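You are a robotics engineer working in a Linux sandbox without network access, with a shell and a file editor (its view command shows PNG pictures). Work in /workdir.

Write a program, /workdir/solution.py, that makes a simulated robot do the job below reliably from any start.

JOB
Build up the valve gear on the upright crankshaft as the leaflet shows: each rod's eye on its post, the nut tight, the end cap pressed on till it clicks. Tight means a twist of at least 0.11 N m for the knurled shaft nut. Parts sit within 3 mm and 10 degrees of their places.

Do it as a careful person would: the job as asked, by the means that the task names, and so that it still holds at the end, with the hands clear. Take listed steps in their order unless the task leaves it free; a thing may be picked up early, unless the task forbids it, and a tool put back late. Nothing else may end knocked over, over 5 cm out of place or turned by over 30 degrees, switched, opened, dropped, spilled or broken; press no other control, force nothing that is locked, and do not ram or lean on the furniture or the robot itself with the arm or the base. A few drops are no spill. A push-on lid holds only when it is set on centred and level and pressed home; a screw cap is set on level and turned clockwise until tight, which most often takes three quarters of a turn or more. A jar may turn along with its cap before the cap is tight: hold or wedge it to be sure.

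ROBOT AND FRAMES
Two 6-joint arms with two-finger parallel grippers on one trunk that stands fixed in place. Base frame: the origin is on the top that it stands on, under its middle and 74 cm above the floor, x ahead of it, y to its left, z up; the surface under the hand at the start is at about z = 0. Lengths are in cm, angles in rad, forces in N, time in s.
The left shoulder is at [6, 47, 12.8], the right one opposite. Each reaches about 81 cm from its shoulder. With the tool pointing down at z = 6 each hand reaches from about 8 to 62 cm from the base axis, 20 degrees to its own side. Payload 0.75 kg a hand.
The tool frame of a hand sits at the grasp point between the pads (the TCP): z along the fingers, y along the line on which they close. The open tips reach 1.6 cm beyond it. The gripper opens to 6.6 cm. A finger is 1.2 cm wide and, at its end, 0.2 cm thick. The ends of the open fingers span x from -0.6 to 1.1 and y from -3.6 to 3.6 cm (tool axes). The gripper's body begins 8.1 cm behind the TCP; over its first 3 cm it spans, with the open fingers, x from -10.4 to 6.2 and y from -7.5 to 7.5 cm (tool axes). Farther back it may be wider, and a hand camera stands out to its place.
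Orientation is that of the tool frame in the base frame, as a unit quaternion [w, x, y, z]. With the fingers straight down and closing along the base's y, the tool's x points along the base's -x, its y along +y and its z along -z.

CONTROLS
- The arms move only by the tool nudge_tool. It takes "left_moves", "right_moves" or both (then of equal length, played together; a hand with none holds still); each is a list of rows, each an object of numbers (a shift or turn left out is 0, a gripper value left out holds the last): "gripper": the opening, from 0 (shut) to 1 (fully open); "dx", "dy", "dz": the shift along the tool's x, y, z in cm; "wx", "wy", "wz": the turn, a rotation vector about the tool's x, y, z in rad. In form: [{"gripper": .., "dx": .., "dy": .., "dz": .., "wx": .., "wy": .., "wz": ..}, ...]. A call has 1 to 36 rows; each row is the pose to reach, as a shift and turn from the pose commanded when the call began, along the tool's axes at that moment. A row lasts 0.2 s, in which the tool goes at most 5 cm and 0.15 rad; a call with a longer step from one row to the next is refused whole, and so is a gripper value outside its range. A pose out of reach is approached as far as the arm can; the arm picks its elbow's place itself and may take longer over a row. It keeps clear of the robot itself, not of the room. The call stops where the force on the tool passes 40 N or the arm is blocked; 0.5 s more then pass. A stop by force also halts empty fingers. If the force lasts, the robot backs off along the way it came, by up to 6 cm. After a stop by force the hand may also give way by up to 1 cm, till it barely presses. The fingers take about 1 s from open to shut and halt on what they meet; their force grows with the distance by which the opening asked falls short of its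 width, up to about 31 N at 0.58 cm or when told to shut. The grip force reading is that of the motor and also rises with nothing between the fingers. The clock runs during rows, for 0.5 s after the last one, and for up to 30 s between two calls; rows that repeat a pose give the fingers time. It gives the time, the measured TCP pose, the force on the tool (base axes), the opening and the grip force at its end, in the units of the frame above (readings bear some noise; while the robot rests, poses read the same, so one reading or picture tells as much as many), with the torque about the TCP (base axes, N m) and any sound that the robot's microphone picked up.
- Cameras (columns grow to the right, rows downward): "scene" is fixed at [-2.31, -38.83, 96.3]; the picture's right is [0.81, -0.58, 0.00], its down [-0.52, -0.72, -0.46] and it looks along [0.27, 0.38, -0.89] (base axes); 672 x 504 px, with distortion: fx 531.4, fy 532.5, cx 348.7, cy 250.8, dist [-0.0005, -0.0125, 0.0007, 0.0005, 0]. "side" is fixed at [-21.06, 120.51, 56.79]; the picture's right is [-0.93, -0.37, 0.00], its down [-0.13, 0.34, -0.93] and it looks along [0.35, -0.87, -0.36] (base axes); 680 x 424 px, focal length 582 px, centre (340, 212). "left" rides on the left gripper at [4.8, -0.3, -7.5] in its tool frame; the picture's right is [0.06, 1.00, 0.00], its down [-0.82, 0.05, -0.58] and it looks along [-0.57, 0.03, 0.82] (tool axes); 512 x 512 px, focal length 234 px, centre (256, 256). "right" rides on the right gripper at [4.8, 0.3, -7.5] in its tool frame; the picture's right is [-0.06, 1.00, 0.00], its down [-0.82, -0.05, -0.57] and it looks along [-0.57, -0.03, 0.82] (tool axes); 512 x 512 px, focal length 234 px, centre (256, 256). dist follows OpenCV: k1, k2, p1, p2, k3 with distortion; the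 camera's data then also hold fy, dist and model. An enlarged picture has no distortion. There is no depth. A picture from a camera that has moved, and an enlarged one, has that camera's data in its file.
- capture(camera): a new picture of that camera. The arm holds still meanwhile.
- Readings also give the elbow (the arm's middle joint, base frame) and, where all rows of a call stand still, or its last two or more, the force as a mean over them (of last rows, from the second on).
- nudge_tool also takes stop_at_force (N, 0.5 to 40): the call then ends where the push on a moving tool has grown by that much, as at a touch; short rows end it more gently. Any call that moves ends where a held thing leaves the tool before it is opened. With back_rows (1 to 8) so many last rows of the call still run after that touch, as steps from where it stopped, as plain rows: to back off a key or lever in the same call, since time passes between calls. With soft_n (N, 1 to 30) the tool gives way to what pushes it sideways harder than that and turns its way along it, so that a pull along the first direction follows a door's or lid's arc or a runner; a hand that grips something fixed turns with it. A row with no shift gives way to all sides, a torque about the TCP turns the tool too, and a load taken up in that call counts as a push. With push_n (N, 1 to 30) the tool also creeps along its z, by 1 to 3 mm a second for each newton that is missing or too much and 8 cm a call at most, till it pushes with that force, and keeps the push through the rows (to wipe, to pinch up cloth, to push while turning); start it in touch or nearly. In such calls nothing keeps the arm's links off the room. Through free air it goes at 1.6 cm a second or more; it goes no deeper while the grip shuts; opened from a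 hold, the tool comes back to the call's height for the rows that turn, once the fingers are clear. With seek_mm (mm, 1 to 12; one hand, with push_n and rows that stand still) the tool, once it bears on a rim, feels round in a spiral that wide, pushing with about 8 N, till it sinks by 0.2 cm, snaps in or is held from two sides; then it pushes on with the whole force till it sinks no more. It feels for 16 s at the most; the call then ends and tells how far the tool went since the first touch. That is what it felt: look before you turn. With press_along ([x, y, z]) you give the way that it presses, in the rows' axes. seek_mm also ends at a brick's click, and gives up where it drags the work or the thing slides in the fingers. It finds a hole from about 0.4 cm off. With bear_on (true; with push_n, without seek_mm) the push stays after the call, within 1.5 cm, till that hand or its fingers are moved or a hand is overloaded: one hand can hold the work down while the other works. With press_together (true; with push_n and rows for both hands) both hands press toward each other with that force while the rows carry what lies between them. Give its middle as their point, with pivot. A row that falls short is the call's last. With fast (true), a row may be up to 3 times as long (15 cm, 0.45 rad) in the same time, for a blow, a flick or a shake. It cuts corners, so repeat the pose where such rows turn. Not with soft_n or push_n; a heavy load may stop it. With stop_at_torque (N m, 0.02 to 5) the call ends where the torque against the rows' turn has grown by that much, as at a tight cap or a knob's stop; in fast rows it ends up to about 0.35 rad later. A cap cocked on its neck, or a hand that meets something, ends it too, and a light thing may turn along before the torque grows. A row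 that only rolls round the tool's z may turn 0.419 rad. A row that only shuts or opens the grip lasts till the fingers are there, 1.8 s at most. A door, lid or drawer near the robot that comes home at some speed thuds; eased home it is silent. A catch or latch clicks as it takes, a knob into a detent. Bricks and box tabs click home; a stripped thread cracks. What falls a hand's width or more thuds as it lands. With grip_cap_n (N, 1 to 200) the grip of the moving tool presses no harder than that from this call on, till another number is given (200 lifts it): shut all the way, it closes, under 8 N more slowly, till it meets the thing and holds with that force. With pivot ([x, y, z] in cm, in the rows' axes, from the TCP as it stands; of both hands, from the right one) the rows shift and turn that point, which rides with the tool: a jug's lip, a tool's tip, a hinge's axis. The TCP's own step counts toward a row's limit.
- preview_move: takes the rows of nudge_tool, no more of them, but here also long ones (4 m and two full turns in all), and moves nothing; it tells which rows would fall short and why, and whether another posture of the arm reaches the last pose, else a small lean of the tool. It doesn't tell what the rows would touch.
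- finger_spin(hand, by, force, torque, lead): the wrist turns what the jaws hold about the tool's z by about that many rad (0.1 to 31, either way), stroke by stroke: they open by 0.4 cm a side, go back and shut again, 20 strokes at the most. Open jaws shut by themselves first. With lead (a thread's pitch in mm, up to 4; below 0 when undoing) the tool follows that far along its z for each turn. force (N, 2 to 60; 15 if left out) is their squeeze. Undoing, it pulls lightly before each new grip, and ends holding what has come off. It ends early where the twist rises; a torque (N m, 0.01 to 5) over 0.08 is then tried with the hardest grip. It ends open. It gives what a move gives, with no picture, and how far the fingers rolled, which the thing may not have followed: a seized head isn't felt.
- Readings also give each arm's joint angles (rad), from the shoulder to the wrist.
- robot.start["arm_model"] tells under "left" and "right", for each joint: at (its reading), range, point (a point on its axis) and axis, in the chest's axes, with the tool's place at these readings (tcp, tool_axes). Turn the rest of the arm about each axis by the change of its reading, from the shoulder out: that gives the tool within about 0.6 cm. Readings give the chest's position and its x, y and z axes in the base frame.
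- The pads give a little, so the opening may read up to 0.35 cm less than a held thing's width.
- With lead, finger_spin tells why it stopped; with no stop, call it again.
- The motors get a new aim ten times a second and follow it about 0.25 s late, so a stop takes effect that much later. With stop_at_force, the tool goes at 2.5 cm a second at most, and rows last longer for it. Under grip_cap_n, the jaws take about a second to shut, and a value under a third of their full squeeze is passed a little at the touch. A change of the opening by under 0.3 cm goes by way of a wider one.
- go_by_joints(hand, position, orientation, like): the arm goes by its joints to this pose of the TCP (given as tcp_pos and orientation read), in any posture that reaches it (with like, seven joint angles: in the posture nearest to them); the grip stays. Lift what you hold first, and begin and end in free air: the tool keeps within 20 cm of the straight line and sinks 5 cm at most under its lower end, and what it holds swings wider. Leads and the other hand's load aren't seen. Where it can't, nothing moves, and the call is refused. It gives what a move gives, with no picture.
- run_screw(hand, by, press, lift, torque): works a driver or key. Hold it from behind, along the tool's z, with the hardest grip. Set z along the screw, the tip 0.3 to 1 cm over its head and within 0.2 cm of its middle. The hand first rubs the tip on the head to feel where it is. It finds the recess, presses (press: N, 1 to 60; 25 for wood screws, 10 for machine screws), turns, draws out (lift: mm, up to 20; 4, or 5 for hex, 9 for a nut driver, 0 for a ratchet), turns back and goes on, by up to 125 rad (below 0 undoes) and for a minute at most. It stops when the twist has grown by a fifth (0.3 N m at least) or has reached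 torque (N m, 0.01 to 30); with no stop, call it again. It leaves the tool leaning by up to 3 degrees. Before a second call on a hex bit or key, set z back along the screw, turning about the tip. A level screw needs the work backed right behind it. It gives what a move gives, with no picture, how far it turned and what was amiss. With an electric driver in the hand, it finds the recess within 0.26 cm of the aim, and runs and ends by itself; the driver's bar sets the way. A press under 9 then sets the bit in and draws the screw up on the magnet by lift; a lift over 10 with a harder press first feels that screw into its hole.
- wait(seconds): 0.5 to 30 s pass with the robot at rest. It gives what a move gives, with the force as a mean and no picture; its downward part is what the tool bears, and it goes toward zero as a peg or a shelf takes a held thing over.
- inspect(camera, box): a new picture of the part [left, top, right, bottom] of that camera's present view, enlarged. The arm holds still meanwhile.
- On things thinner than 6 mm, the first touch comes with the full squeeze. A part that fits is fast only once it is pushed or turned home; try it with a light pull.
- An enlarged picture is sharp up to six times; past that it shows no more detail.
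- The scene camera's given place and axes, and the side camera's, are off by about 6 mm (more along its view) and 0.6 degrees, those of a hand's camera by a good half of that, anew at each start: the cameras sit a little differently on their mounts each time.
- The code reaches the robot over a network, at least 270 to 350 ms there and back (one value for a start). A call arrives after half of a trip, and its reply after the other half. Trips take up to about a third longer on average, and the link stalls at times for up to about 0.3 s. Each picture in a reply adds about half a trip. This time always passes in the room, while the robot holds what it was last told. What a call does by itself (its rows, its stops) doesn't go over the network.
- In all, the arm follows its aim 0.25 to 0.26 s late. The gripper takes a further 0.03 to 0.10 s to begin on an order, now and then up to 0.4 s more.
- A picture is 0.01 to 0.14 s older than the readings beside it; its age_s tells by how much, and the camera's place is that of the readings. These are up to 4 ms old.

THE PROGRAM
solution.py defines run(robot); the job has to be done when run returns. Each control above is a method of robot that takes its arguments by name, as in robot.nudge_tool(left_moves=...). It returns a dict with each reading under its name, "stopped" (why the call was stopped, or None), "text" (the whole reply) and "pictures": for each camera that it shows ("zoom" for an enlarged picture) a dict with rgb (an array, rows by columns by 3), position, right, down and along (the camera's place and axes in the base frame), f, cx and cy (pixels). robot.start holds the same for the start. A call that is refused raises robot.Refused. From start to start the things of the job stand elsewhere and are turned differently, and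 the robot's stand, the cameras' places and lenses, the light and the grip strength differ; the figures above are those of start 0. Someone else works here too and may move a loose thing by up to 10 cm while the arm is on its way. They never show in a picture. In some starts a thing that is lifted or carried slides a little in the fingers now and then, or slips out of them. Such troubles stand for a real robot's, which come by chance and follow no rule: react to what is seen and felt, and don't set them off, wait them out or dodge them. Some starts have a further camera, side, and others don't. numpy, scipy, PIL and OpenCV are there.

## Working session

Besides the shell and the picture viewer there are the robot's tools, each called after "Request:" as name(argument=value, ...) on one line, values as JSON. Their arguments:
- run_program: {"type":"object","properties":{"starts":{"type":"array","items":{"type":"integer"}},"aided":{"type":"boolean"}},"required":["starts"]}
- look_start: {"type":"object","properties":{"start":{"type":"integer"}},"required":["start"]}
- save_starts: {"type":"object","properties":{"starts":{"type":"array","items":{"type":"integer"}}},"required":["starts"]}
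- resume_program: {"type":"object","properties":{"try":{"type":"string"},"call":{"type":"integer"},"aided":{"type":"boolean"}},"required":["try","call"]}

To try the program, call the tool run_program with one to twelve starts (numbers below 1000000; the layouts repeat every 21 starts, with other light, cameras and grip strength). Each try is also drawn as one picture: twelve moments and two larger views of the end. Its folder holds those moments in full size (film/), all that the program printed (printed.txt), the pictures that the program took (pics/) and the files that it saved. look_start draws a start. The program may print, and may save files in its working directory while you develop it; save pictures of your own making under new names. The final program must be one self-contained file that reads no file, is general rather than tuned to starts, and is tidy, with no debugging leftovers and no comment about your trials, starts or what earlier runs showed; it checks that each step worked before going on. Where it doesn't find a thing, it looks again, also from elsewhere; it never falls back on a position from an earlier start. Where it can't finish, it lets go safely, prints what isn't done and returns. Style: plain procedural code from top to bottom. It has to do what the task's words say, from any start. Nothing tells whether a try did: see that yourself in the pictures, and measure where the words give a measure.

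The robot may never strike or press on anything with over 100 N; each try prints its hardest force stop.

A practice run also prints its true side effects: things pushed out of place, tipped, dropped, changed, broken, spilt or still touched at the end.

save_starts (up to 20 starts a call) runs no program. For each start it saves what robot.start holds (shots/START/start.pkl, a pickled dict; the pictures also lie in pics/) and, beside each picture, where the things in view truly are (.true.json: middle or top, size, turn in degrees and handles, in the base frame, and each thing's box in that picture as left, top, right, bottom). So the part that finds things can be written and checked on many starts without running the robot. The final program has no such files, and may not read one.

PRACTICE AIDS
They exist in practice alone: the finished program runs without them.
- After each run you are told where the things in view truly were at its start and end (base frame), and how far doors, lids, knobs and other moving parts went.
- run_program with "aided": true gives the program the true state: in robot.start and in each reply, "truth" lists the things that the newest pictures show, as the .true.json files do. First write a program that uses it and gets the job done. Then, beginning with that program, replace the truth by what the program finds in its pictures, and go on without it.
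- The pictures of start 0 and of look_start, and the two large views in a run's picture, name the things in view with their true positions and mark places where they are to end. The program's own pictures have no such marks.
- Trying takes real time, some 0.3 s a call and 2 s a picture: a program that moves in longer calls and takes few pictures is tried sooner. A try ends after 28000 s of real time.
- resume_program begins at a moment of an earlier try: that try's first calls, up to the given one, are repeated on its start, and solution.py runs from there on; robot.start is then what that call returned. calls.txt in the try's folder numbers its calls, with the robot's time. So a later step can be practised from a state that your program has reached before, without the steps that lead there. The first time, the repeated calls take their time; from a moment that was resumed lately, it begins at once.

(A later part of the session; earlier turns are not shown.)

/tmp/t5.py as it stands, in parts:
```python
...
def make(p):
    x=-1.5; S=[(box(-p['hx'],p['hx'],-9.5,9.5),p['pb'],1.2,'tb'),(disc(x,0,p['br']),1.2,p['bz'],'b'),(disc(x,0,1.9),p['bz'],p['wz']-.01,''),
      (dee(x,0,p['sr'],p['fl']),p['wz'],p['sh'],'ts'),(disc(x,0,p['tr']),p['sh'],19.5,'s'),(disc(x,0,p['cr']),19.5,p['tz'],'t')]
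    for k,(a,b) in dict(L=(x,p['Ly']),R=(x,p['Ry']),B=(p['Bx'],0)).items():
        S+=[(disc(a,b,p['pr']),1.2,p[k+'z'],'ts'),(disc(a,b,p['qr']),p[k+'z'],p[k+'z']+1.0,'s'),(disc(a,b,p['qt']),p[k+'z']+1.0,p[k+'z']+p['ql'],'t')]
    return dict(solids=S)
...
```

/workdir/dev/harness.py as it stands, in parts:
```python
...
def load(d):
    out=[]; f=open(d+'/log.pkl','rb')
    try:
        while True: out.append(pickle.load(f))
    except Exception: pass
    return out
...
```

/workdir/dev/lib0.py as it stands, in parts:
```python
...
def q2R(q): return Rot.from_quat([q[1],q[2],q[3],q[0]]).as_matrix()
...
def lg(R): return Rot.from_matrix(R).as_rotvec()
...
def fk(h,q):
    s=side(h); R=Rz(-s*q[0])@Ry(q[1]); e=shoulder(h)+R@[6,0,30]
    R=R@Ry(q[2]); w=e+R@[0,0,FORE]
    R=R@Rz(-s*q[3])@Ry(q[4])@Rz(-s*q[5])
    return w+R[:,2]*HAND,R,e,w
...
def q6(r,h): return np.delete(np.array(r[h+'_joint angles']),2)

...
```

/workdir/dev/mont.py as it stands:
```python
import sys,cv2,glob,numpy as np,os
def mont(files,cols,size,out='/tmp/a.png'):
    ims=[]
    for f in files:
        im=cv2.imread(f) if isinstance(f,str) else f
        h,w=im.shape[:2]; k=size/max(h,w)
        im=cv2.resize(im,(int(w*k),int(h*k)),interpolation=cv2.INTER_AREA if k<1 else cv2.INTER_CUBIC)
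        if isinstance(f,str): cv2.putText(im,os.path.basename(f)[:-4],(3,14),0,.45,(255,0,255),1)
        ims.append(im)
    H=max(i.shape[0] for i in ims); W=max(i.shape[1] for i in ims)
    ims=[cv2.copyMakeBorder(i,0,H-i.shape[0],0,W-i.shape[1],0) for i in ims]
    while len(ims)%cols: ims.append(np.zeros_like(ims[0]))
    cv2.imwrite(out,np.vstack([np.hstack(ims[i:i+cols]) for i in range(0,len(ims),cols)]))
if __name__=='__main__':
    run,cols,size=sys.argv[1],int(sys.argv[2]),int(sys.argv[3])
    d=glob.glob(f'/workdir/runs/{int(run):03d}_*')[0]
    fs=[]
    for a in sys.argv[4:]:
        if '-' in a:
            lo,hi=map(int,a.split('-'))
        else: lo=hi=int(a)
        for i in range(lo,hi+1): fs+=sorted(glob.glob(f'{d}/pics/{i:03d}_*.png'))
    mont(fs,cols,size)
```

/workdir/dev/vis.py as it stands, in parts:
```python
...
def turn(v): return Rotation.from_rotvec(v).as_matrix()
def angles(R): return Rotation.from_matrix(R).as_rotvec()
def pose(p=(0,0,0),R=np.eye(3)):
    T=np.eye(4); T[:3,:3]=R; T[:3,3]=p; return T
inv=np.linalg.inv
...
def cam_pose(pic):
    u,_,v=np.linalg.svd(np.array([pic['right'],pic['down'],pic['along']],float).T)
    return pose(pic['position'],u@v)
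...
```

View /tmp/a.png

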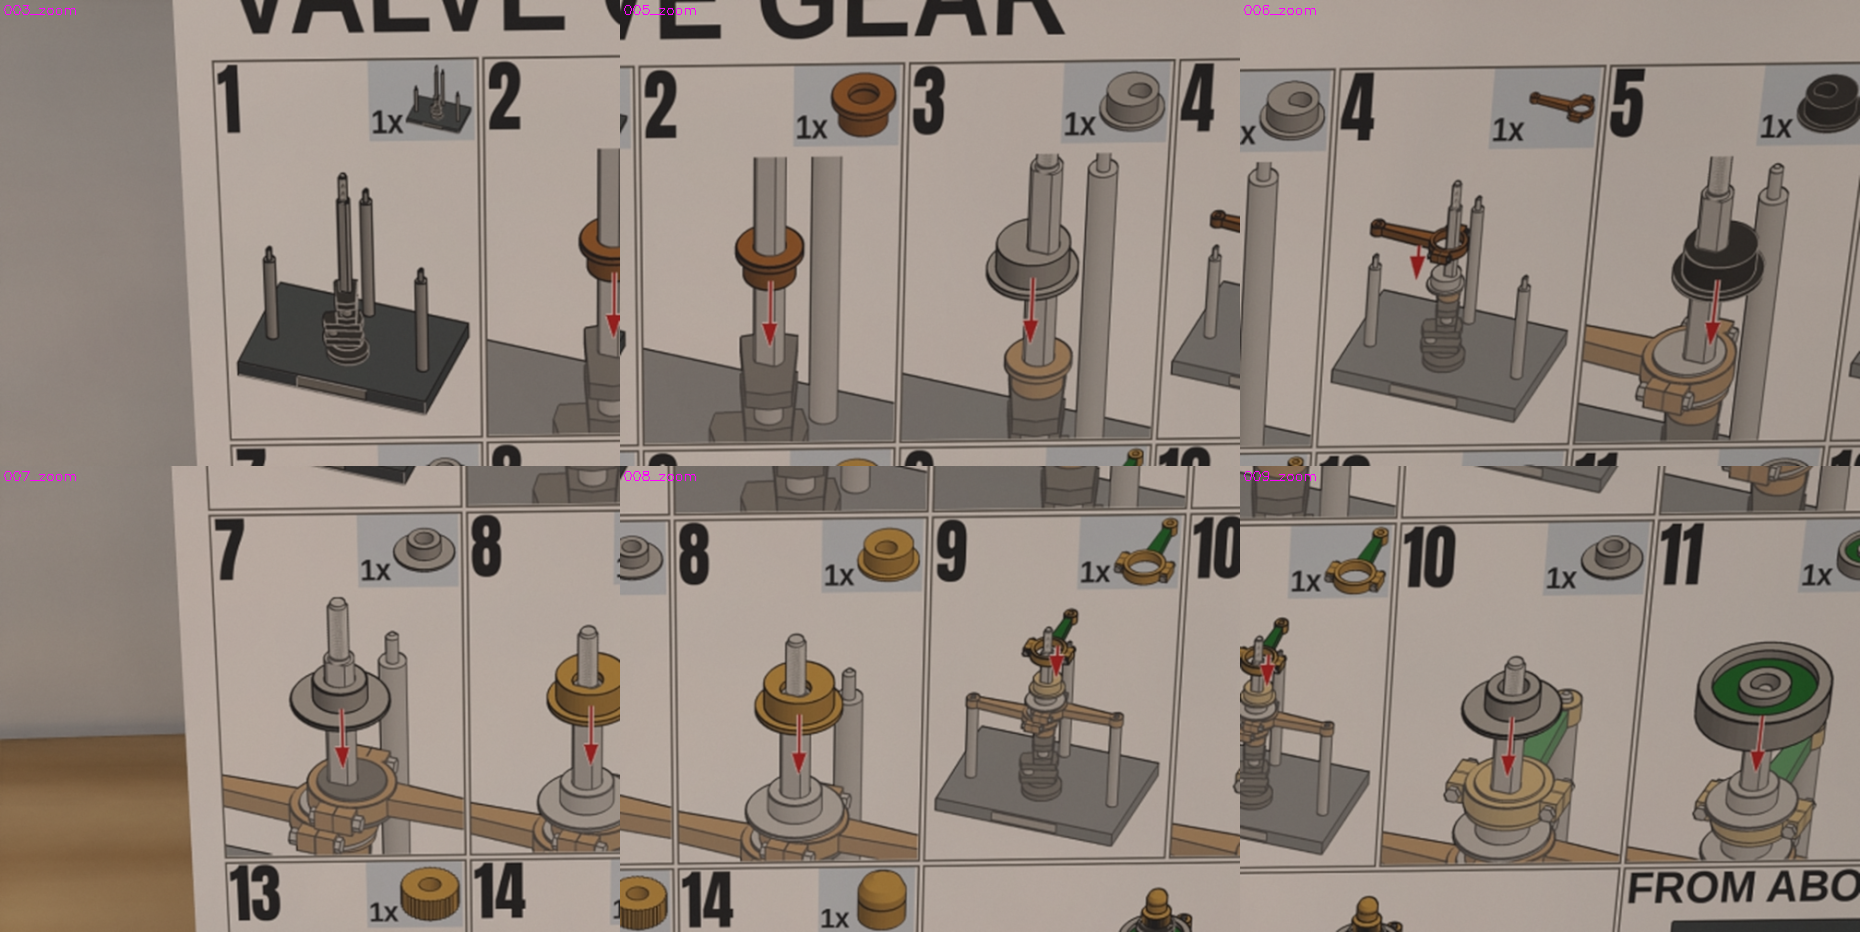

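```bash
cd /workdir; python3 - <<'E'
import sys; sys.path.insert(0,'dev')
from lib0 import *
import harness
np.set_printoptions(precision=5,suppress=True,linewidth=200)
L=harness.load('runs/007_start0')
n,name,k,r=L[4]; print(name,k); print({a:b for a,b in r.items() if a not in('truth','pictures')})
n,name,k,r=L[5]; print(name,k); print(r['pictures'], r.get('text'))
E=[]
for n,name,k,r in L:
    if 'left_tcp_pos' in r and name!='capture':
        q=q6(r,'left'); p,R,_,_=fk('left',q)
        E.append(np.r_[(p-r['left_tcp_pos'])*10, 1000*lg(R@q2R(r['left_orientation']).T), r['chest position']])
E=np.array(E); print(E.mean(0)); print(E.std(0))
print(L[0][3]['arm_model']['left'])
E
```

```text
nudge_tool {'left_moves': [{'dx': -1.682941969615793, 'dy': -1.0806046117362795, 'dz': 0.75, 'wx': 0.0, 'wy': 0.0, 'wz': 0.0}, {'dx': -3.365883939231586, 'dy': -2.161209223472559, 'dz': 1.5, 'wx': 0.0, 'wy': 0.0, 'wz': 0.0}]}
{'stopped': None, 'text': "time: 6.3\nleft_tcp_pos: [28.91, 10.88, 22.91]\nleft_orientation: [-0.008, 0.481, 0.877, 0.005]\nleft_ft_force: [-3.5, 6.7, -3.2]\nleft_torque: [0.17, 0.07, 0.0]\nleft_grip_width: 6.6\nleft_grasp_force: 0.1\nleft_joint angles: [1.005, 0.253, 0.0, 1.234, 0.0, 1.676, 0.002]\nleft_elbow: [13.1, 35.81, 40.41]\nright_tcp_pos: [30.2, -31.8, 26.74]\nright_orientation: [-0.007, -0.003, 1.0, -0.004]\nright_ft_force: [5.0, 3.1, 2.1]\nright_torque: [-0.02, -0.13, -0.01]\nright_grip_width: 6.6\nright_grasp_force: 0.0\nright_joint angles: [0.559, -0.225, 0.0, 1.686, 0.002, 1.698, 0.553]\nright_elbow: [5.18, -47.52, 43.39]\nleft joints allow a turn about the tool's z of: [2.967, -2.967]\nchest position: [0.02, 0.01, 12.79]\nchest axes: [[1.0, 0.0, 0.0], [0.0, 1.0, 0.0], [0.0, 0.0, 1.0]]", 'time': 6.3, 'left_tcp_pos': [28.91, 10.88, 22.91], 'left_orientation':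 [-0.008, 0.481, 0.877, 0.005], 'left_ft_force': [-3.5, 6.7, -3.2], 'left_torque': [0.17, 0.07, 0.0], 'left_grip_width': 6.6, 'left_grasp_force': 0.1, 'left_joint angles': [1.005, 0.253, 0.0, 1.234, 0.0, 1.676, 0.002], 'left_elbow': [13.1, 35.81, 40.41], 'right_tcp_pos': [30.2, -31.8, 26.74], 'right_orientation': [-0.007, -0.003, 1.0, -0.004], 'right_ft_force': [5.0, 3.1, 2.1], 'right_torque': [-0.02, -0.13, -0.01], 'right_grip_width': 6.6, 'right_grasp_force': 0.0, 'right_joint angles': [0.559, -0.225, 0.0, 1.686, 0.002, 1.698, 0.553], 'right_elbow': [5.18, -47.52, 43.39], "left joints allow a turn about the tool's z of": [2.967, -2.967], 'chest position': [0.02, 0.01, 12.79], 'chest axes': [[1.0, 0.0, 0.0], [0.0, 1.0, 0.0], [0.0, 0.0, 1.0]]}
capture {'camera': 'left'}
{'left': {'position': array([26.19, 14.65, 30.38]), 'right': array([0.8105, 0.5858, 0.0002]), 'down': array([ 0.4855, -0.6718,  0.5594]), 'along': array([ 0.3278, -0.4533, -0.8289]), 'f': 234.0, 'cx': 256.0, 'cy': 256.0, 'age_s': 0.031}} taken
[ 0.14482 -0.31557 -0.10115  0.33243  0.7209  -0.71176  0.02     0.01    12.79   ]
[0.33657 0.27331 0.31685 1.30276 1.41586 1.19709 0.      0.      0.     ]
{'at': [0.88209, 0.14259, 0.0, 1.36589, 0.00244, 1.64759, 0.87563], 'range': [[-3.05433, 3.05433], [-1.81514, 1.22173], [0.0, 0.0], [0.03491, 3.10669], [-3.05433, 3.05433], [-1.8326, 2.19911], [-3.05433, 3.05433]], 'point': [[6.0, 47.0, -4.8], [6.0, 47.0, 0.0], [6.0, 47.0, 0.0], [12.46, 39.16, 28.85], [25.14, 23.74, 30.1], [31.48, 16.04, 30.72], [31.37, 16.14, 20.24]], 'axis': [[0.0, 0.0, -1.0], [0.7721, 0.6355, 0.0], [0.0, 0.0, 0.0], [0.7721, 0.6355, 0.0], [-0.6342, 0.7706, -0.0622], [0.7722, 0.6354, -0.0025], [0.0112, -0.0096, 0.9999]], 'slides': [False, False, False, False, False, False, False], 'tcp': [31.27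, 16.23, 10.75], 'tool_axes': [[-0.9999, 0.0058, 0.0104], [0.0059, 0.9999, 0.0096], [-0.0104, 0.0096, -0.9999]]}
```

```bash
cd /workdir; python3 - <<'E'
import sys; sys.path.insert(0,'dev')
from lib0 import *
from vis import *
import harness
np.set_printoptions(precision=4,suppress=True,linewidth=200)
for d,h in (('runs/007_start0','left'),('runs/007_start5','left'),('runs/007_start10','right')):
    L=harness.load(d); A=[];B=[]
    for n,name,k,r in L:
        if 'left_tcp_pos' in r: last=r
        if name in('capture','inspect'):
            p=list(r['pictures'].values())[0]; C=cam_pose(p)
            T1=pose(last[h+'_tcp_pos'],q2R(last[h+'_orientation'])); a,R,_,_=fk(h,q6(last,h)); T2=pose(a,R)
            A.append(inv(T1)@C); B.append(inv(T2)@C)
    for X in (A,B):
        X=np.array(X); m=Rotation.from_matrix(X[:,:3,:3]).mean().as_matrix()
        print(h,X[:,:3,3].mean(0),X[:,:3,3].std(0)*10,np.array([angles(m.T@x[:3,:3]) for x in X]).std(0)*1000, angles(m))
E
```

```text
left [ 4.8278 -0.2627 -7.3534] [0.4864 0.1879 0.3503] [1.0467 0.9963 1.3815] [-0.489  -0.4624  1.4602]
left [ 4.847  -0.2717 -7.3601] [0.5995 0.4348 0.4147] [1.357  0.977  1.2472] [-0.4903 -0.4627  1.4596]
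left [ 4.8114 -0.2972 -7.3633] [0.58   0.2825 0.4203] [1.2661 1.213  1.3662] [-0.4899 -0.4609  1.4602]
left [ 4.8289 -0.3009 -7.3752] [0.5118 0.3517 0.4681] [1.1764 1.0141 1.4058] [-0.4906 -0.4613  1.4594]
right [ 4.8661  0.3287 -7.3547] [0.6078 0.4155 0.2602] [1.1978 0.9593 1.3696] [-0.4682 -0.4981  1.5747]
right [ 4.8886  0.332  -7.3691] [0.7217 0.7241 0.3456] [1.2608 1.124  1.5729] [-0.469  -0.4995  1.575 ]
```

```bash
cd /workdir; python3 - <<'E'
import sys; sys.path.insert(0,'dev')
from lib0 import *
from vis import *
import harness
np.set_printoptions(precision=2,suppress=True,linewidth=200)
d,h=('runs/007_start0','left')
L=harness.load(d); prev=None
M=pose([4.83,-.27,-7.355],turn([-0.4895,-0.4624,1.46]))
for n,name,k,r in L:
    if 'left_tcp_pos' in r: last=r
    if name in('capture','inspect') and last is not prev:
        prev=last
        p=list(r['pictures'].values())[0]; C=cam_pose(p)
        T1=pose(last[h+'_tcp_pos'],q2R(last[h+'_orientation'])); a,R,_,_=fk(h,q6(last,h)); T2=pose(a,R); T3=C@inv(M)
        print(n,np.array(last[h+'_tcp_pos']),'cam-tcp',(T3-T1)[:3,3]*10,angles(T3[:3,:3]@T1[:3,:3].T)*1000,'fk-tcp',(T2-T1)[:3,3]*10,angles(T2[:3,:3]@T1[:3,:3].T)*1000)
E
```

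```text
5 [28.91 10.88 22.91] cam-tcp [ 0.24 -0.42  0.24] [-0.54  1.22 -0.76] fk-tcp [ 0.27  0.02 -0.21] [1.62 2.25 0.33]
8 [28.99 10.69 22.87] cam-tcp [ 0.09 -0.23  0.24] [ 0.16 -1.34 -0.85] fk-tcp [ 0.69  0.   -0.16] [ 2.27 -0.95  0.12]
11 [28.96 10.64 22.88] cam-tcp [-0.01 -0.03  0.36] [ 0.1  -0.22 -1.02] fk-tcp [ 0.47 -0.3  -0.27] [ 1.76 -0.9  -0.4 ]
14 [28.98 10.62 22.88] cam-tcp [-0.17  0.2   0.38] [-0.73  1.82 -1.26] fk-tcp [ 0.46 -0.39  0.32] [-0.79 -0.08 -0.4 ]
17 [29.   10.6  22.88] cam-tcp [-0.12 -0.15  0.23] [-0.52  0.03  0.02] fk-tcp [ 0.14 -0.5  -0.54] [ 1.69  0.27 -0.34]
20 [29.   10.57 22.87] cam-tcp [ 0.05 -0.29  0.18] [-0.32  0.01  0.78] fk-tcp [ 0.35 -0.54 -0.45] [0.47 0.05 0.73]
23 [28.95 10.58 22.85] cam-tcp [ 0.36 -0.16  0.04] [-0.57  0.71  0.6 ] fk-tcp [ 0.47 -0.41 -0.24] [ 0.29  0.13 -0.49]
26 [29.01 10.51 22.8 ] cam-tcp [0.35 0.17 0.02] [ 0.07 -0.27  0.37] fk-tcp [ 0.11 -0.09 -0.35] [ 0.08 -1.45  1.17]
29 [29.01 10.5  22.8 ] cam-tcp [0.37 0.4  0.1 ] [0.93 2.82 0.74] fk-tcp [-0.22 -0.2  -0.35] [ 0.12  2.8  -0.8 ]
32 [29.02 10.5  22.81] cam-tcp [0.02 0.7  0.03] [ 0.69  1.73 -0.38] fk-tcp [-0.14 -0.5   0.15] [-1.41  0.14 -1.72]
35 [28.98 10.55 22.83] cam-tcp [0.27 0.21 0.05] [ 0.81  1.58 -0.39] fk-tcp [-0.38  0.02 -0.03] [ 0.44  2.31 -0.98]
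38 [28.99 10.53 22.84] cam-tcp [-0.01  0.19 -0.1 ] [ 0.17  1.22 -1.45] fk-tcp [-0.28 -0.1  -0.7 ] [ 1.78  3.38 -2.6 ]
41 [31.   10.69 22.77] cam-tcp [ 0.61 -0.35  0.07] [ 1.02 -0.18 -2.43] fk-tcp [ 0.11 -0.37  0.27] [ 1.17 -1.72 -2.17]
43 [29.18 10.28 21.95] cam-tcp [ 0.3   0.05 -0.35] [ 0.12  1.54 -0.32] fk-tcp [-0.35 -0.5   0.7 ] [-1.85  1.41 -2.4 ]
45 [27.28 10.29 22.06] cam-tcp [ 0.3   0.25 -0.22] [2.71 1.24 0.23] fk-tcp [ 0.56 -0.58  0.02] [0.65 0.62 0.57]
47 [28.96 10.63 22.74] cam-tcp [ 0.39 -0.11  0.13] [-0.56  1.42 -2.4 ] fk-tcp [ 0.43 -0.13 -0.27] [ 0.37  2.72 -0.36]
49 [29.16 12.33 22.21] cam-tcp [-0.04 -0.07 -0.1 ] [ 2.18 -0.47 -0.74] fk-tcp [ 0.2  -0.44  0.01] [ 1.58 -2.16 -0.53]
51 [28.92 10.71 22.78] cam-tcp [ 0.36 -0.65  0.22] [ 0.69 -1.27 -2.19] fk-tcp [ 0.54 -0.47 -0.4 ] [ 1.16  0.05 -1.15]
53 [28.91  8.69 22.83] cam-tcp [ 0.15 -0.34  0.31] [-0.83 -0.29 -2.35] fk-tcp [0.35 0.14 0.13] [-1.28  0.22 -2.14]
55 [29.12 10.38 22.21] cam-tcp [-0.15  0.15 -0.76] [ 0.29  1.72 -0.62] fk-tcp [-0.24 -0.72  0.02] [-1.75  1.26 -0.58]
57 [29.08 10.47 23.61] cam-tcp [ 0.02 -0.14 -0.06] [-0.8   0.25 -0.64] fk-tcp [-0.5  -0.57 -0.28] [-1.61  0.51 -2.6 ]
59 [29.07 10.43 22.27] cam-tcp [ 0.19 -0.41 -0.42] [-0.42  1.08 -0.69] fk-tcp [-0.06 -0.72  0.3 ] [-1.79  1.32 -2.58]
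61 [28.97 10.51 17.23] cam-tcp [ 0.37 -0.3  -0.33] [ 0.47  1.05 -0.14] fk-tcp [ 0.12 -0.21 -0.41] [1.78 2.61 0.12]
63 [29.04 10.49 22.16] cam-tcp [ 0.1  -0.28  0.85] [-1.01  0.08 -1.49] fk-tcp [-0.28 -0.49  0.55] [-2.46 -0.02 -2.6 ]
67 [21.02 15.53 21.73] cam-tcp [-0.41  0.29 -0.82] [ 0.91  2.16 -0.36] fk-tcp [-0.02 -0.91  0.09] [-0.17  2.44  0.15]
74 [25.9  21.64 19.86] cam-tcp [ 0.22  0.55 -0.36] [-1.54  2.26  0.38] fk-tcp [ 0.49 -0.11  0.03] [ 0.66  1.18 -1.07]
81 [35.12 20.61 20.81] cam-tcp [ 0.01  0.71 -0.07] [0.47 1.77 0.16] fk-tcp [0.27 0.11 0.01] [ 1.92 -0.36 -1.88]
88 [16.84 10.53 18.81] cam-tcp [ 0.17 -0.22 -0.78] [-0.19  0.85 -1.55] fk-tcp [ 0.   -0.32 -0.17] [ 0.4   0.2  -0.41]
```

```bash
cd /workdir; python3 - <<'E'
import sys,glob,cv2; sys.path.insert(0,'dev')
from mont import mont
mont(['shots/0/pics/000_left.png','shots/3/pics/000_right.png','shots/7/pics/000_left.png',sorted(glob.glob('runs/007_start0/pics/*left.png'))[2],sorted(glob.glob('runs/007_start5/pics/*left.png'))[4],sorted(glob.glob('runs/007_start10/pics/*right.png'))[6]],3,600)
E
```

```text
(no output)
```

View /tmp/a.png

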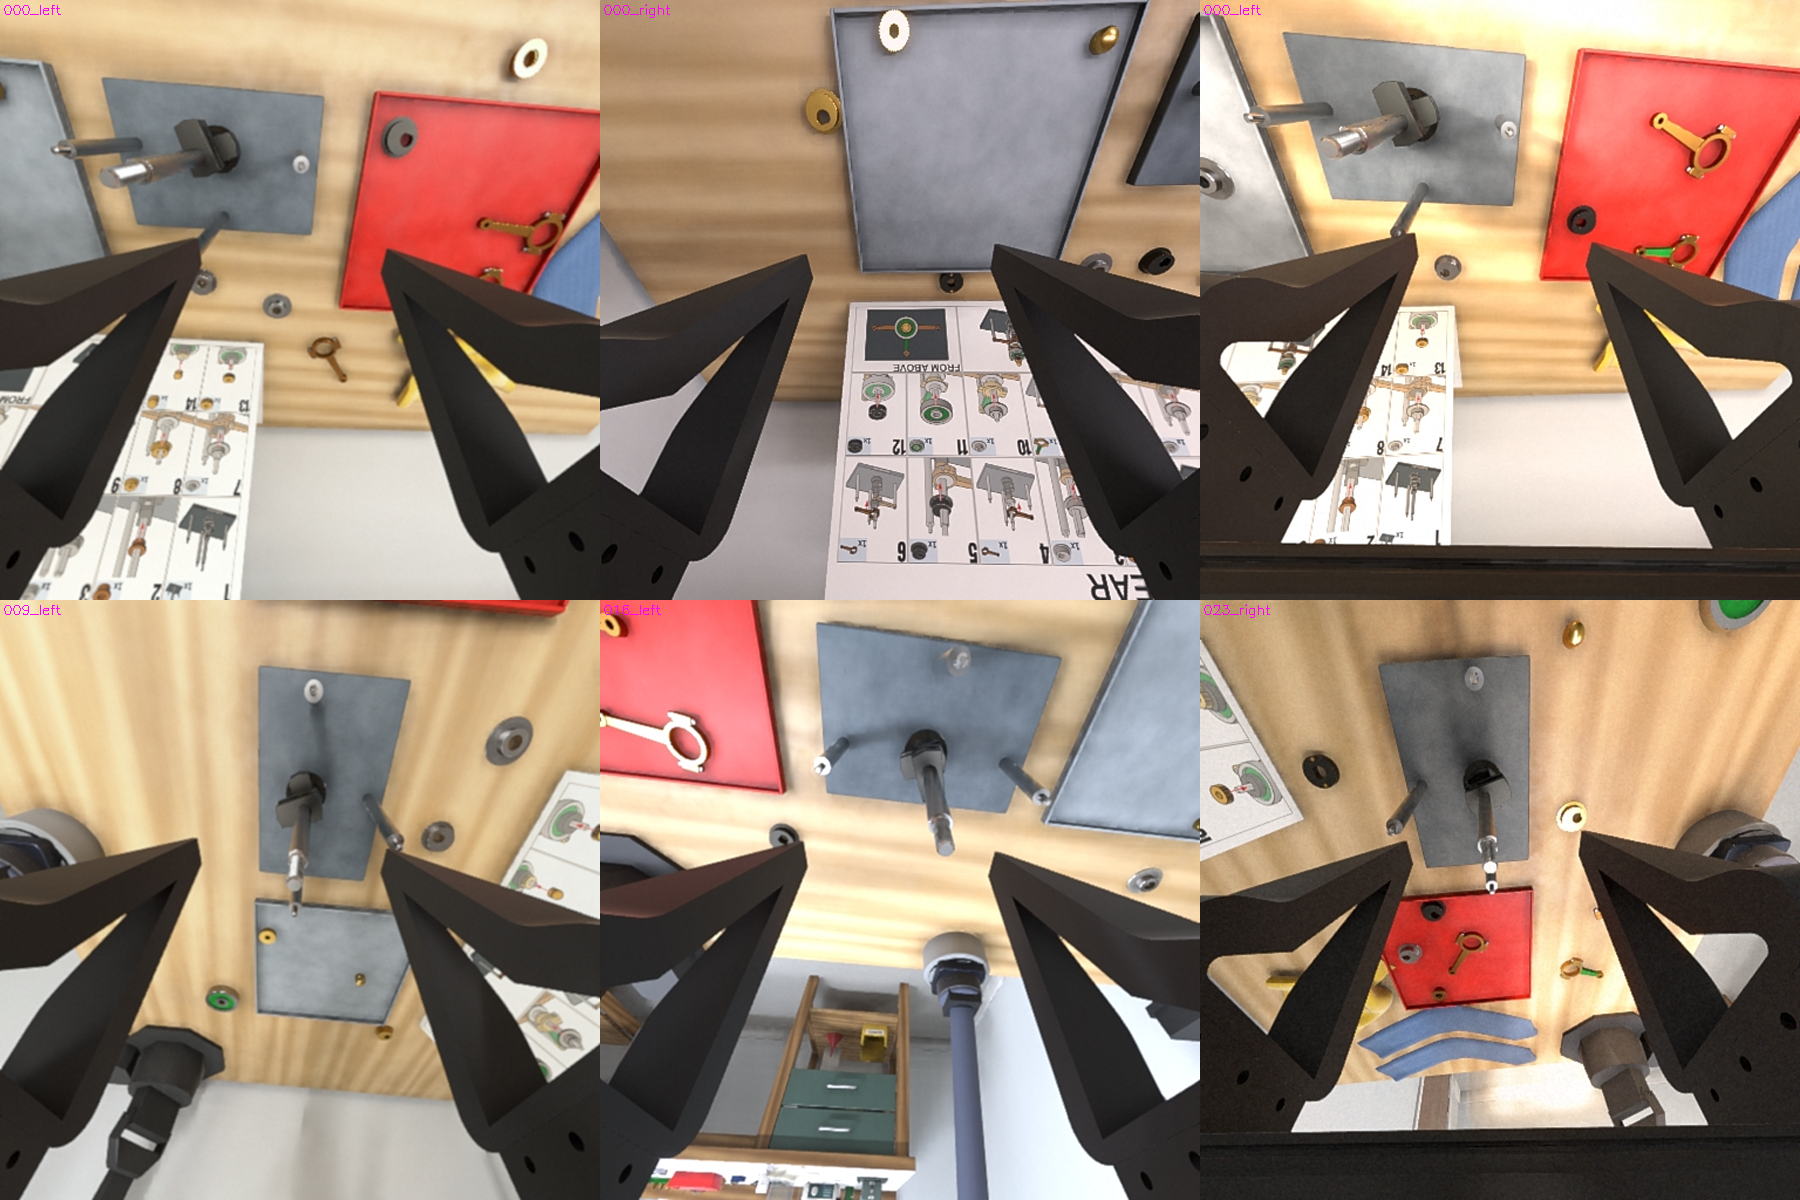

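```bash
cd /workdir; python3 - <<'E'
import sys,pickle,glob; sys.path.insert(0,'dev')
from lib0 import *
from vis import *
np.set_printoptions(precision=4,suppress=True,linewidth=200)
for h in('left','right'):
    X=[];E=[]
    for d in sorted(glob.glob('shots/*')):
        r=pickle.load(open(d+'/start.pkl','rb'))
        T1=pose(r[h+'_tcp_pos'],q2R(r[h+'_orientation'])); X.append(inv(T1)@cam_pose(r['pictures'][h]))
        m=r['arm_model'][h]; q=np.delete(m['at'],2); p,R,e,w=fk(h,q); E.append(np.r_[p-m['tcp']-[0,0,12.8],lg(R.T@np.array(m['tool_axes']).T)])
    X=np.array(X); m=Rotation.from_matrix(X[:,:3,:3]).mean().as_matrix()
    print(h,X[:,:3,3].mean(0),X[:,:3,3].std(0),angles(m),np.array([angles(m.T@x[:3,:3]) for x in X]).std(0)*1000); print(np.mean(E,0),np.std(E,0))
    print([round(pickle.load(open(d+'/start.pkl','rb'))['pictures'][h]['f'],1) for d in sorted(glob.glob('shots/*'))][:12])
print(r['pictures']['scene'].keys(), r.keys())
E
```

```text
left [ 4.78   -0.2938 -7.3722] [0.0239 0.0268 0.0216] [-0.4899 -0.4606  1.4596] [0.917  1.3704 1.0786]
[ 0.0201 -0.0334 -0.0093  0.     -0.0008 -0.0008] [0.0043 0.0034 0.0082 0.0001 0.0001 0.0001]
[234.0, 234.0, 234.0, 234.0, 234.0, 234.0, 234.0, 234.0, 234.0, 234.0, 234.0, 234.0]
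right [ 4.8037  0.2967 -7.3645] [0.0761 0.0696 0.0199] [-0.4682 -0.4977  1.5748] [1.1598 1.4582 1.1938]
[ 0.0184  0.0342 -0.0096  0.     -0.0008  0.0008] [0.0048 0.0032 0.0063 0.0001 0.0001 0.0001]
[234.0, 234.0, 234.0, 234.0, 234.0, 234.0, 234.0, 234.0, 234.0, 234.0, 234.0, 234.0]
dict_keys(['position', 'right', 'down', 'along', 'f', 'cx', 'cy', 'fy', 'dist', 'model', 'age_s', 'rgb']) dict_keys(['stopped', 'text', 'time', 'left_tcp_pos', 'left_orientation', 'left_ft_force', 'left_torque', 'left_grip_width', 'left_grasp_force', 'left_joint angles', 'left_elbow', 'right_tcp_pos', 'right_orientation', 'right_ft_force', 'right_torque', 'right_grip_width', 'right_grasp_force', 'right_joint angles', 'right_elbow', 'chest position', 'chest axes', 'pictures', 'arm_model'])
```

```bash
mkdir -p /workdir/dev/src && cd /workdir/dev/src && cat > a_geometry.py <<'E'
import numpy as np
import cv2
from numpy.linalg import inv, norm
from scipy import fft
from scipy.spatial.transform import Rotation

HANDS = ("left", "right")
UP = np.array([0.0, 0.0, 1.0])
state = {}


class Trouble(Exception):
    """A step that could not be done."""


# ---------------------------------------------------------------- geometry

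def turn(vector):
    return cv2.Rodrigues(np.array(vector, float))[0]


def angles(R):
    return Rotation.from_matrix(R).as_rotvec()


def pose(place=(0, 0, 0), R=np.eye(3)):
    T = np.eye(4)
    T[:3, :3], T[:3, 3] = R, place
    return T


def about_z(a):
    c, s = np.cos(a), np.sin(a)
    return np.array([[c, -s, 0], [s, c, 0], [0, 0, 1]])


def about_y(a):
    c, s = np.cos(a), np.sin(a)
    return np.array([[c, 0, s], [0, 1, 0], [-s, 0, c]])


def upright(x, y, z, yaw=0.0):
    return pose((x, y, z), about_z(yaw))


def to_vector(T):
    return np.r_[T[:3, 3], angles(T[:3, :3])]


def to_pose(vector):
    return pose(vector[:3], turn(vector[3:]))


def apply(T, points):
    return np.asarray(points, float) @ T[:3, :3].T + T[:3, 3]


def shifted(T, shift):
    return pose(shift) @ T


def heading(T):
    return np.arctan2(T[1, 0], T[0, 0])


def tilt(T):
    return np.arccos(np.clip(T[2, 2], -1, 1))


def wrap(a):
    return (a + np.pi) % (2 * np.pi) - np.pi


def between(A, B, t):
    return pose(A[:3, 3] + t * (B[:3, 3] - A[:3, 3]), A[:3, :3] @ turn(t * angles(A[:3, :3].T @ B[:3, :3])))

E
cat > b_arm.py <<'E'

# ---------------------------------------------------------------- the arms

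SIDE = {"left": 1, "right": -1}
SHOULDER = {hand: np.array([6.0, 47.0 * SIDE[hand], 12.8]) for hand in HANDS}
UPPER_ARM, ELBOW_SET, FOREARM, WRIST_TO_TCP = np.hypot(30, 6), np.arctan2(6, 30), 30.0, 19.97
JOINT_LOW = np.array([-2.9, -1.7, 0.45, -1.5, 0.2, -2.93])
JOINT_HIGH = np.array([2.9, 1.1, 2.98, 1.5, 2.08, 2.93])
FRICTION = np.array([3.5, 13, 10, 2, 6, 4]) / 1000
SAG = np.array([0, 15, 9, 0, 0, 0]) / 1000
MOUNT = {"left": to_pose([4.78, -0.294, -7.37, -0.4899, -0.4606, 1.4596]),
         "right": to_pose([4.80, 0.297, -7.37, -0.4682, -0.4977, 1.5748])}
TIP = 1.6
FULL_OPENING = 6.6


def links(hand, q):
    """Tool pose, elbow and wrist at the joint angles q."""
    s = SIDE[hand]
    R = about_z(-s * q[0]) @ about_y(q[1])
    elbow = SHOULDER[hand] + R @ [6, 0, 30]
    R = R @ about_y(q[2])
    wrist = elbow + R[:, 2] * FOREARM
    R = R @ about_z(-s * q[3]) @ about_y(q[4]) @ about_z(-s * q[5])
    return pose(wrist + R[:, 2] * WRIST_TO_TCP, R), elbow, wrist


def joints(hand, T):
    """Joint angles for a tool pose, with the elbow up; the arm is straight where it falls short."""
    s = SIDE[hand]
    w = T[:3, 3] - T[:3, 2] * WRIST_TO_TCP - SHOULDER[hand]
    waist = np.arctan2(w[1], w[0])
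    bend = np.arccos(np.clip((w @ w - UPPER_ARM ** 2 - FOREARM ** 2) / (2 * UPPER_ARM * FOREARM), -1, 1))
    lift = np.arctan2(norm(w[:2]), w[2]) - np.arctan2(FOREARM * np.sin(bend), UPPER_ARM + FOREARM * np.cos(bend))
    M = (about_z(waist) @ about_y(lift + bend)).T @ T[:3, :3]
    return np.array([-s * waist, lift - ELBOW_SET, bend + ELBOW_SET, -s * np.arctan2(M[1, 2], M[0, 2]),
                     np.arccos(np.clip(M[2, 2], -1, 1)), -s * np.arctan2(M[2, 1], -M[2, 0])])


def solve(hand, T):
    """The joint readings at which the tool truly has the pose T, or None if it is out of reach."""
    true = joints(hand, T)
    q = true - state[hand]["errors"][:6]
    if true[2] < ELBOW_SET + 0.1 or (q < JOINT_LOW).any() or (q > JOINT_HIGH).any():
        return None
    return q


def tool_pose(hand, q=None):
    return links(hand, (state[hand]["q"] if q is None else q) + state[hand]["errors"][:6])[0]


def camera_mount(hand):
    return to_pose(state[hand]["errors"][6:]) @ MOUNT[hand]


def camera_pose(hand, q=None):
    return tool_pose(hand, q) @ camera_mount(hand)


def outward(hand, point):
    way = np.r_[np.asarray(point, float)[:2] - SHOULDER[hand][:2], 0]
    return way / norm(way)


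def hand_down(hand, place, yaw, lean=0.0):
    """Fingers down, the camera's side toward yaw, the tips swung away from the shoulder by lean."""
    swing = turn(lean * np.cross(outward(hand, place), UP))
    return pose(place, swing @ about_z(yaw) @ np.diag([1.0, -1, -1]))


def take_readings(reply):
    state["reply"] = reply
    for hand in HANDS:
        w, x, y, z = reply[hand + "_orientation"]
        T = pose(reply[hand + "_tcp_pos"], Rotation.from_quat([x, y, z, w]).as_matrix())
        state[hand].update(read=T, q=joints(hand, T), width=reply[hand + "_grip_width"])


def begin(robot):
    state.clear()
    state["robot"] = robot
    for hand in HANDS:
        state[hand] = {"errors": np.zeros(12), "sag": SAG.copy(), "way": np.zeros(6)}
    take_readings(robot.start)
    for hand in HANDS:
        state[hand]["aim"] = state[hand]["q"].copy()


def command(hand, aims, opening=None, **options):
    """Plays joint aims as rows. Returns why the call stopped, or None."""
    arm = state[hand]
    while aims:
        batch, aims = aims[:36], aims[36:]
        origin = inv(links(hand, arm["aim"])[0])
        rows = [dict(zip(("dx", "dy", "dz", "wx", "wy", "wz"), to_vector(origin @ links(hand, q)[0]).tolist()))
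                for q in batch]
        if opening is not None:
            rows[0]["gripper"] = float(np.clip(opening / FULL_OPENING, 0, 1))
        reply = state["robot"].nudge_tool(**{hand + "_moves": rows}, **options)
        take_readings(reply)
        arm["aim"] = batch[-1]
        if reply["stopped"]:
            arm["aim"], arm["way"] = arm["q"].copy(), np.zeros(6)
            return reply["stopped"]
    return None


def subdivide(hand, path, speed):
    """Cuts a joint path into steps that one row each can make."""
    out = []
    for a, b in zip(path, path[1:]):
        marks = [links(hand, a + (b - a) * t)[0] for t in np.linspace(0, 1, 9)]
        steps = np.array([to_vector(inv(A) @ B) for A, B in zip(marks, marks[1:])])
        count = int(np.ceil(8 * max(norm(steps[:, :3], axis=1).max() / speed, norm(steps[:, 3:], axis=1).max() / 0.14)))
        out += [a + (b - a) * (i + 1) / max(count, 1) for i in range(max(count, 1))]
    return out


def follow(hand, path, speed=4.5, opening=None, free=True, rest=1, **options):
    """Moves through joint readings; each joint is aimed past its goal by what friction and sag will hold back."""
    arm = state[hand]
    last, aim, way, aims = arm["q"], arm["aim"], arm["way"].copy(), [arm["aim"]]
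    start, moved = arm["q"], np.zeros(6, bool)
    for q in path:
        moving = abs(q - last) > 0.0007
        way[moving] = np.sign(q - last)[moving]
        aim = np.where(moving, q - arm["sag"] + way * FRICTION, aim)
        last, moved = np.where(moving, q, last), moved | moving
        aims.append(aim)
    arm["way"] = way
    stopped = command(hand, subdivide(hand, aims, speed) + [aim] * rest, opening, **options)
    if free and not stopped:
        seen = arm["q"] - aim + way * FRICTION
        learn = moved & ((abs(arm["q"] - start) > 0.002) | ((arm["sag"] - seen) * way > 0))
        arm["sag"] = np.where(learn, np.clip(seen, SAG - 0.03, SAG + 0.03), arm["sag"])
    return stopped


def straight(hand, start, goal, step=2.0):
    """Joint readings along the straight way between two tool poses, or None if a part of it is out of reach."""
    change = to_vector(inv(start) @ goal)
    count = int(np.ceil(max(norm(change[:3]) / step, norm(change[3:]) / 0.13, 1)))
    path = [solve(hand, between(start, goal, (i + 1) / count)) for i in range(count)]
    if any(q is None for q in path) or any(abs(a[5] - b[5]) > 1 for a, b in zip(path, path[1:])):
        return None
    return path


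def slide(hand, goal, speed=2.0, **options):
    path = straight(hand, tool_pose(hand), goal, speed * 0.7)
    if path is None:
        raise Trouble("a place is out of reach")
    return follow(hand, path, speed, **options)


def grip(hand, opening, rows=2, **options):
    return command(hand, [state[hand]["aim"]] * rows, opening, **options)

E
cat > c_edges.py <<'E'

# ---------------------------------------------------------------- fitting shapes to pictures
# A model is a dict. Its "solids" are upright prisms (outline, bottom, top, which edges show),
# the outline a disc or a convex polygon. Its "marks" are further rings and lines.

def disc(x, y, r):
    return np.array([x, y, r], float)


def box(x0, x1, y0, y1):
    return np.array([[x0, y0], [x1, y0], [x1, y1], [x0, y1]], float)


def ring(x, y, r, z, step, start=0.0, end=2 * np.pi):
    n = max(10, int(r * (end - start) / step))
    a = start + (np.arange(n) + 0.5) / n * (end - start)
    c, s = np.cos(a), np.sin(a)
    return np.stack([x + r * c, y + r * s, np.full(n, z)], 1), np.stack([-s, c, np.zeros(n)], 1)


def line(a, b, step):
    a, b = np.array(a, float), np.array(b, float)
    n = max(2, int(norm(b - a) / step))
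    return a + np.outer((np.arange(n) + 0.5) / n, b - a), np.tile((b - a) / norm(b - a), (n, 1))


def outline(shape, low, high, which, eye, step):
    """Points and directions on the top, bottom and side edges of a prism, seen from eye."""
    out = []
    if shape.ndim == 1:
        x, y, r = shape
        a = np.arctan2(eye[1] - y, eye[0] - x)
        half = np.arccos(min(r / max(np.hypot(eye[0] - x, eye[1] - y), 1e-6), 1))
        if "t" in which:
            out.append(ring(x, y, r, high, step))
        if half > 0.1 and "b" in which:
            out.append(ring(x, y, r, low, step, a - half, a + half))
        if half > 0.1 and "s" in which:
            for b in (a - half, a + half):
                out.append(line([x + r * np.cos(b), y + r * np.sin(b), low],
                                [x + r * np.cos(b), y + r * np.sin(b), high], 2 * step))
        return out
    ends = np.roll(shape, -1, 0)
    front = (ends - shape)[:, 1] * (eye[0] - shape[:, 0]) > (ends - shape)[:, 0] * (eye[1] - shape[:, 1])
    for a, b, near, turning in zip(shape, ends, front, front != np.roll(front, 1)):
        if "t" in which:
            out.append(line([*a, high], [*b, high], 1.5 * step))
        if "b" in which and near:
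            out.append(line([*a, low], [*b, low], 1.5 * step))
        if "s" in which and turning:
            out.append(line([*a, low], [*a, high], 2 * step))
    return out


def hidden(points, eye, solids):
    out = np.zeros(len(points), bool)
    ray = eye - points
    rise = np.where(abs(ray[:, 2]) < 1e-6, 1e-6, ray[:, 2])
    for shape, low, high, _ in solids:
        a, b = (low + 0.01 - points[:, 2]) / rise, (high - 0.01 - points[:, 2]) / rise
        enter, leave = np.maximum(np.minimum(a, b), 0), np.minimum(np.maximum(a, b), 1)
        if shape.ndim == 1:
            e = points[:, :2] - shape[:2]
            t = np.clip(-(e * ray[:, :2]).sum(1) / ((ray[:, :2] ** 2).sum(1) + 1e-9), enter, leave)
            out |= (enter < leave) & (norm(e + t[:, None] * ray[:, :2], axis=1) < shape[2] - 0.012)
        else:
            side = np.roll(shape, -1, 0) - shape
            normal = side[:, ::-1] * [1, -1] / norm(side, axis=1)[:, None]
            speed = ray[:, :2] @ normal.T
            t = -(points[:, :2] @ normal.T - (shape * normal).sum(1) + 0.012) / np.where(abs(speed) < 1e-9, 1e-9, speed)
            out |= (np.maximum(enter, np.where(speed < 0, t, 0).max(1))
                    < np.minimum(leave, np.where(speed >= 0, t, 1).min(1)))
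    return out


def edges(model, eye, step):
    """Points and directions on the edges of a model that can be seen from eye."""
    pieces = [piece for solid in model["solids"] for piece in outline(*solid, eye, step)]
    for mark in model["marks"]:
        pieces.append(ring(*mark[:4], step, *mark[4:]) if np.ndim(mark[0]) == 0 else line(*mark, step))
    points, ways = np.vstack([p for p, _ in pieces]), np.vstack([w for _, w in pieces])
    seen = ~hidden(points, eye, model["solids"])
    return points[seen], ways[seen]


def given_pose(picture):
    u, _, v = np.linalg.svd(np.array([picture["right"], picture["down"], picture["along"]], float).T)
    return pose(picture["position"], u @ v)


def pixels(picture, points):
    """Column and row of points given in the camera's frame."""
    flat = points[..., :2] / np.maximum(points[..., 2:], 0.1)
    return flat * [picture["f"], picture.get("fy", picture["f"])] + [picture["cx"] - 0.5, picture["cy"] - 0.5]


def inside(picture, at, margin=3):
    rows, columns = picture["rgb"].shape[:2]
    return (at > margin).all(-1) & (at[..., 0] < columns - 1 - margin) & (at[..., 1] < rows - 1 - margin)


def tones(picture, blur):
    if ("tones", blur) not in picture:
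        picture["tones", blur] = cv2.GaussianBlur(np.log(picture["rgb"].astype(np.float32) + 25), (0, 0), blur)
    return picture["tones", blur]


def crossings(picture, model, T, reach, step, blur, covered):
    """Where, and how strongly, the picture has edges across each edge point of the model at pose T."""
    points, ways = edges(model, inv(T)[:3, 3], step)
    seen = apply(T, points)
    at = pixels(picture, seen)
    along = pixels(picture, apply(T, points + 0.01 * ways)) - at
    length = norm(along, axis=1)
    use = inside(picture, at) & (length * seen[:, 2] / picture["f"] > 0.002) & (seen[:, 2] > 1)
    if covered is not None:
        use &= ~covered(seen)
    if not use.any():
        return None
    points, at, along = points[use], at[use], along[use] / length[use, None]
    across = along[:, ::-1] * [-1, 1]
    s = np.arange(-reach - 1, reach + 1.01, 0.5 if reach <= 5 else 1.0)
    profile = 0
    for k in (-2 * blur, 0, 2 * blur):
        grid = ((at + k * along)[:, None] + s[:, None] * across[:, None]).astype(np.float32)
        profile = profile + cv2.remap(tones(picture, blur), grid, None, cv2.INTER_CUBIC, borderMode=cv2.BORDER_REPLICATE)
    slope = norm(profile[:, 2:] - profile[:, :-2], axis=2) / (s[2] - s[0]) * blur / 3.64
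    a, b, c = slope[:, :-2], slope[:, 1:-1], slope[:, 2:]
    peak = (b > a) & (b >= c)
    where = s[2:-2] + (s[1] - s[0]) * 0.5 * (a - c) / np.minimum(a - 2 * b + c, -1e-9) * peak
    b = b * peak
    strength = b * b / (b * b + 0.03 ** 2) * (0.3 + b / (b.max(1, keepdims=True) + 1e-9)) / 1.3
    return points, at, across, where, strength


def nearest_edge(where, strength, now, spread):
    weight = strength * np.exp(-0.5 * ((where - now[:, None]) / spread) ** 2)
    total = weight.sum(1)
    return (weight * where).sum(1) / (total + 1e-12), total / (total + 0.15)


def fit(pictures, model, T, reach=8, step=0.1, prior=(3, 3, 3, 0.3, 0.3, 0.3), covered=None, finest=0.8):
    """Refines the pose T of a model in a camera's frame; prior is how far it may be off, in its own axes.
    Returns the pose, the share of edges that were found and the pose's covariance."""
    back, stiffness, spread = inv(T), 1 / np.square(prior), reach / 1.5
    while True:
        coarse = 2 if spread >= 3 else 1
        found = [(p, crossings(p, model, T, int(np.ceil(max(3, 2.5 * spread))), step * coarse, 0.7 * coarse, covered))
                 for p in pictures]
        found = [(p, *c) for p, c in found if c is not None]
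        if not found:
            return T, 0.0, np.diag(1 / stiffness)
        for _ in range(4):
            H, pull, weights = np.diag(stiffness), -stiffness * to_vector(back @ T), []
            for picture, points, at, across, where, strength in found:
                seen = apply(T, points)
                now = ((pixels(picture, seen) - at) * across).sum(1)
                edge, weight = nearest_edge(where, strength, now, spread)
                a = np.c_[across, -(across * seen[:, :2]).sum(1) / seen[:, 2]] * (picture["f"] / seen[:, 2:]) @ T[:3, :3]
                J = np.c_[a, np.cross(points, a)]
                H = H + J.T @ (J * weight[:, None]) / (2 * spread) ** 2
                pull = pull + J.T @ (weight * (edge - now)) / (2 * spread) ** 2
                weights.append(weight)
            T = T @ to_pose(np.linalg.solve(H, pull))
        if spread <= finest:
            return T, np.concatenate(weights).mean(), inv(H)
        spread = max(finest, spread / 1.6)


def plan_view(picture, camera, centre, size, cell, covered=None):
    """The picture's edges as seen from above, laid on the level plane through centre: the spectrum of a
    field whose size tells how clear an edge is and whose phase is twice its direction."""
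    ticks = (np.arange(size) - size // 2) * cell
    seen = apply(inv(camera), np.stack([*np.meshgrid(ticks, ticks), np.zeros((size, size))], -1) + centre)
    at = pixels(picture, seen)
    shrink = picture["f"] * cell / norm(camera[:3, 3] - centre)
    view = cv2.remap(tones(picture, round(max(0.7, 0.4 * shrink), 1)), at.astype(np.float32), None, cv2.INTER_LINEAR,
                     borderMode=cv2.BORDER_REPLICATE)
    slope = (cv2.Sobel(view, -1, 1, 0) + 1j * cv2.Sobel(view, -1, 0, 1)) / 8
    field = (slope * slope).mean(2)
    field = field / (abs(field) + 0.025 ** 2) * inside(picture, at, 2)
    if covered is not None:
        field[covered(seen.reshape(-1, 3)).reshape(size, size)] = 0
    return fft.fft2(field.astype(np.complex64))


def match_map(spectrum, model, camera, centre, place, cell):
    """For each shift of the model from place, the share of its edges that the plan view has."""
    size, eye = len(spectrum), camera[:3, 3]
    points, ways = edges(model, apply(inv(place), eye), 1.5 * cell)
    flat = []
    for p in (apply(place, points), apply(place, points + 0.01 * ways)):
        p = eye + (p - eye) * (centre[2] - eye[2]) / (p[:, 2:] - eye[2]) - centre
        flat.append((p[:, 0] + 1j * p[:, 1]) / cell)
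    along = flat[1] - flat[0]
    use = abs(along) > 0.003 / cell
    stamp = np.zeros((size, size), np.complex64)
    np.add.at(stamp, (np.rint(flat[0].imag[use]).astype(int) % size, np.rint(flat[0].real[use]).astype(int) % size),
              -(along[use] / abs(along[use])) ** 2)
    return fft.ifft2(spectrum * np.conj(fft.fft2(stamp))).real / use.sum()

E
```

```text
(no output)
```

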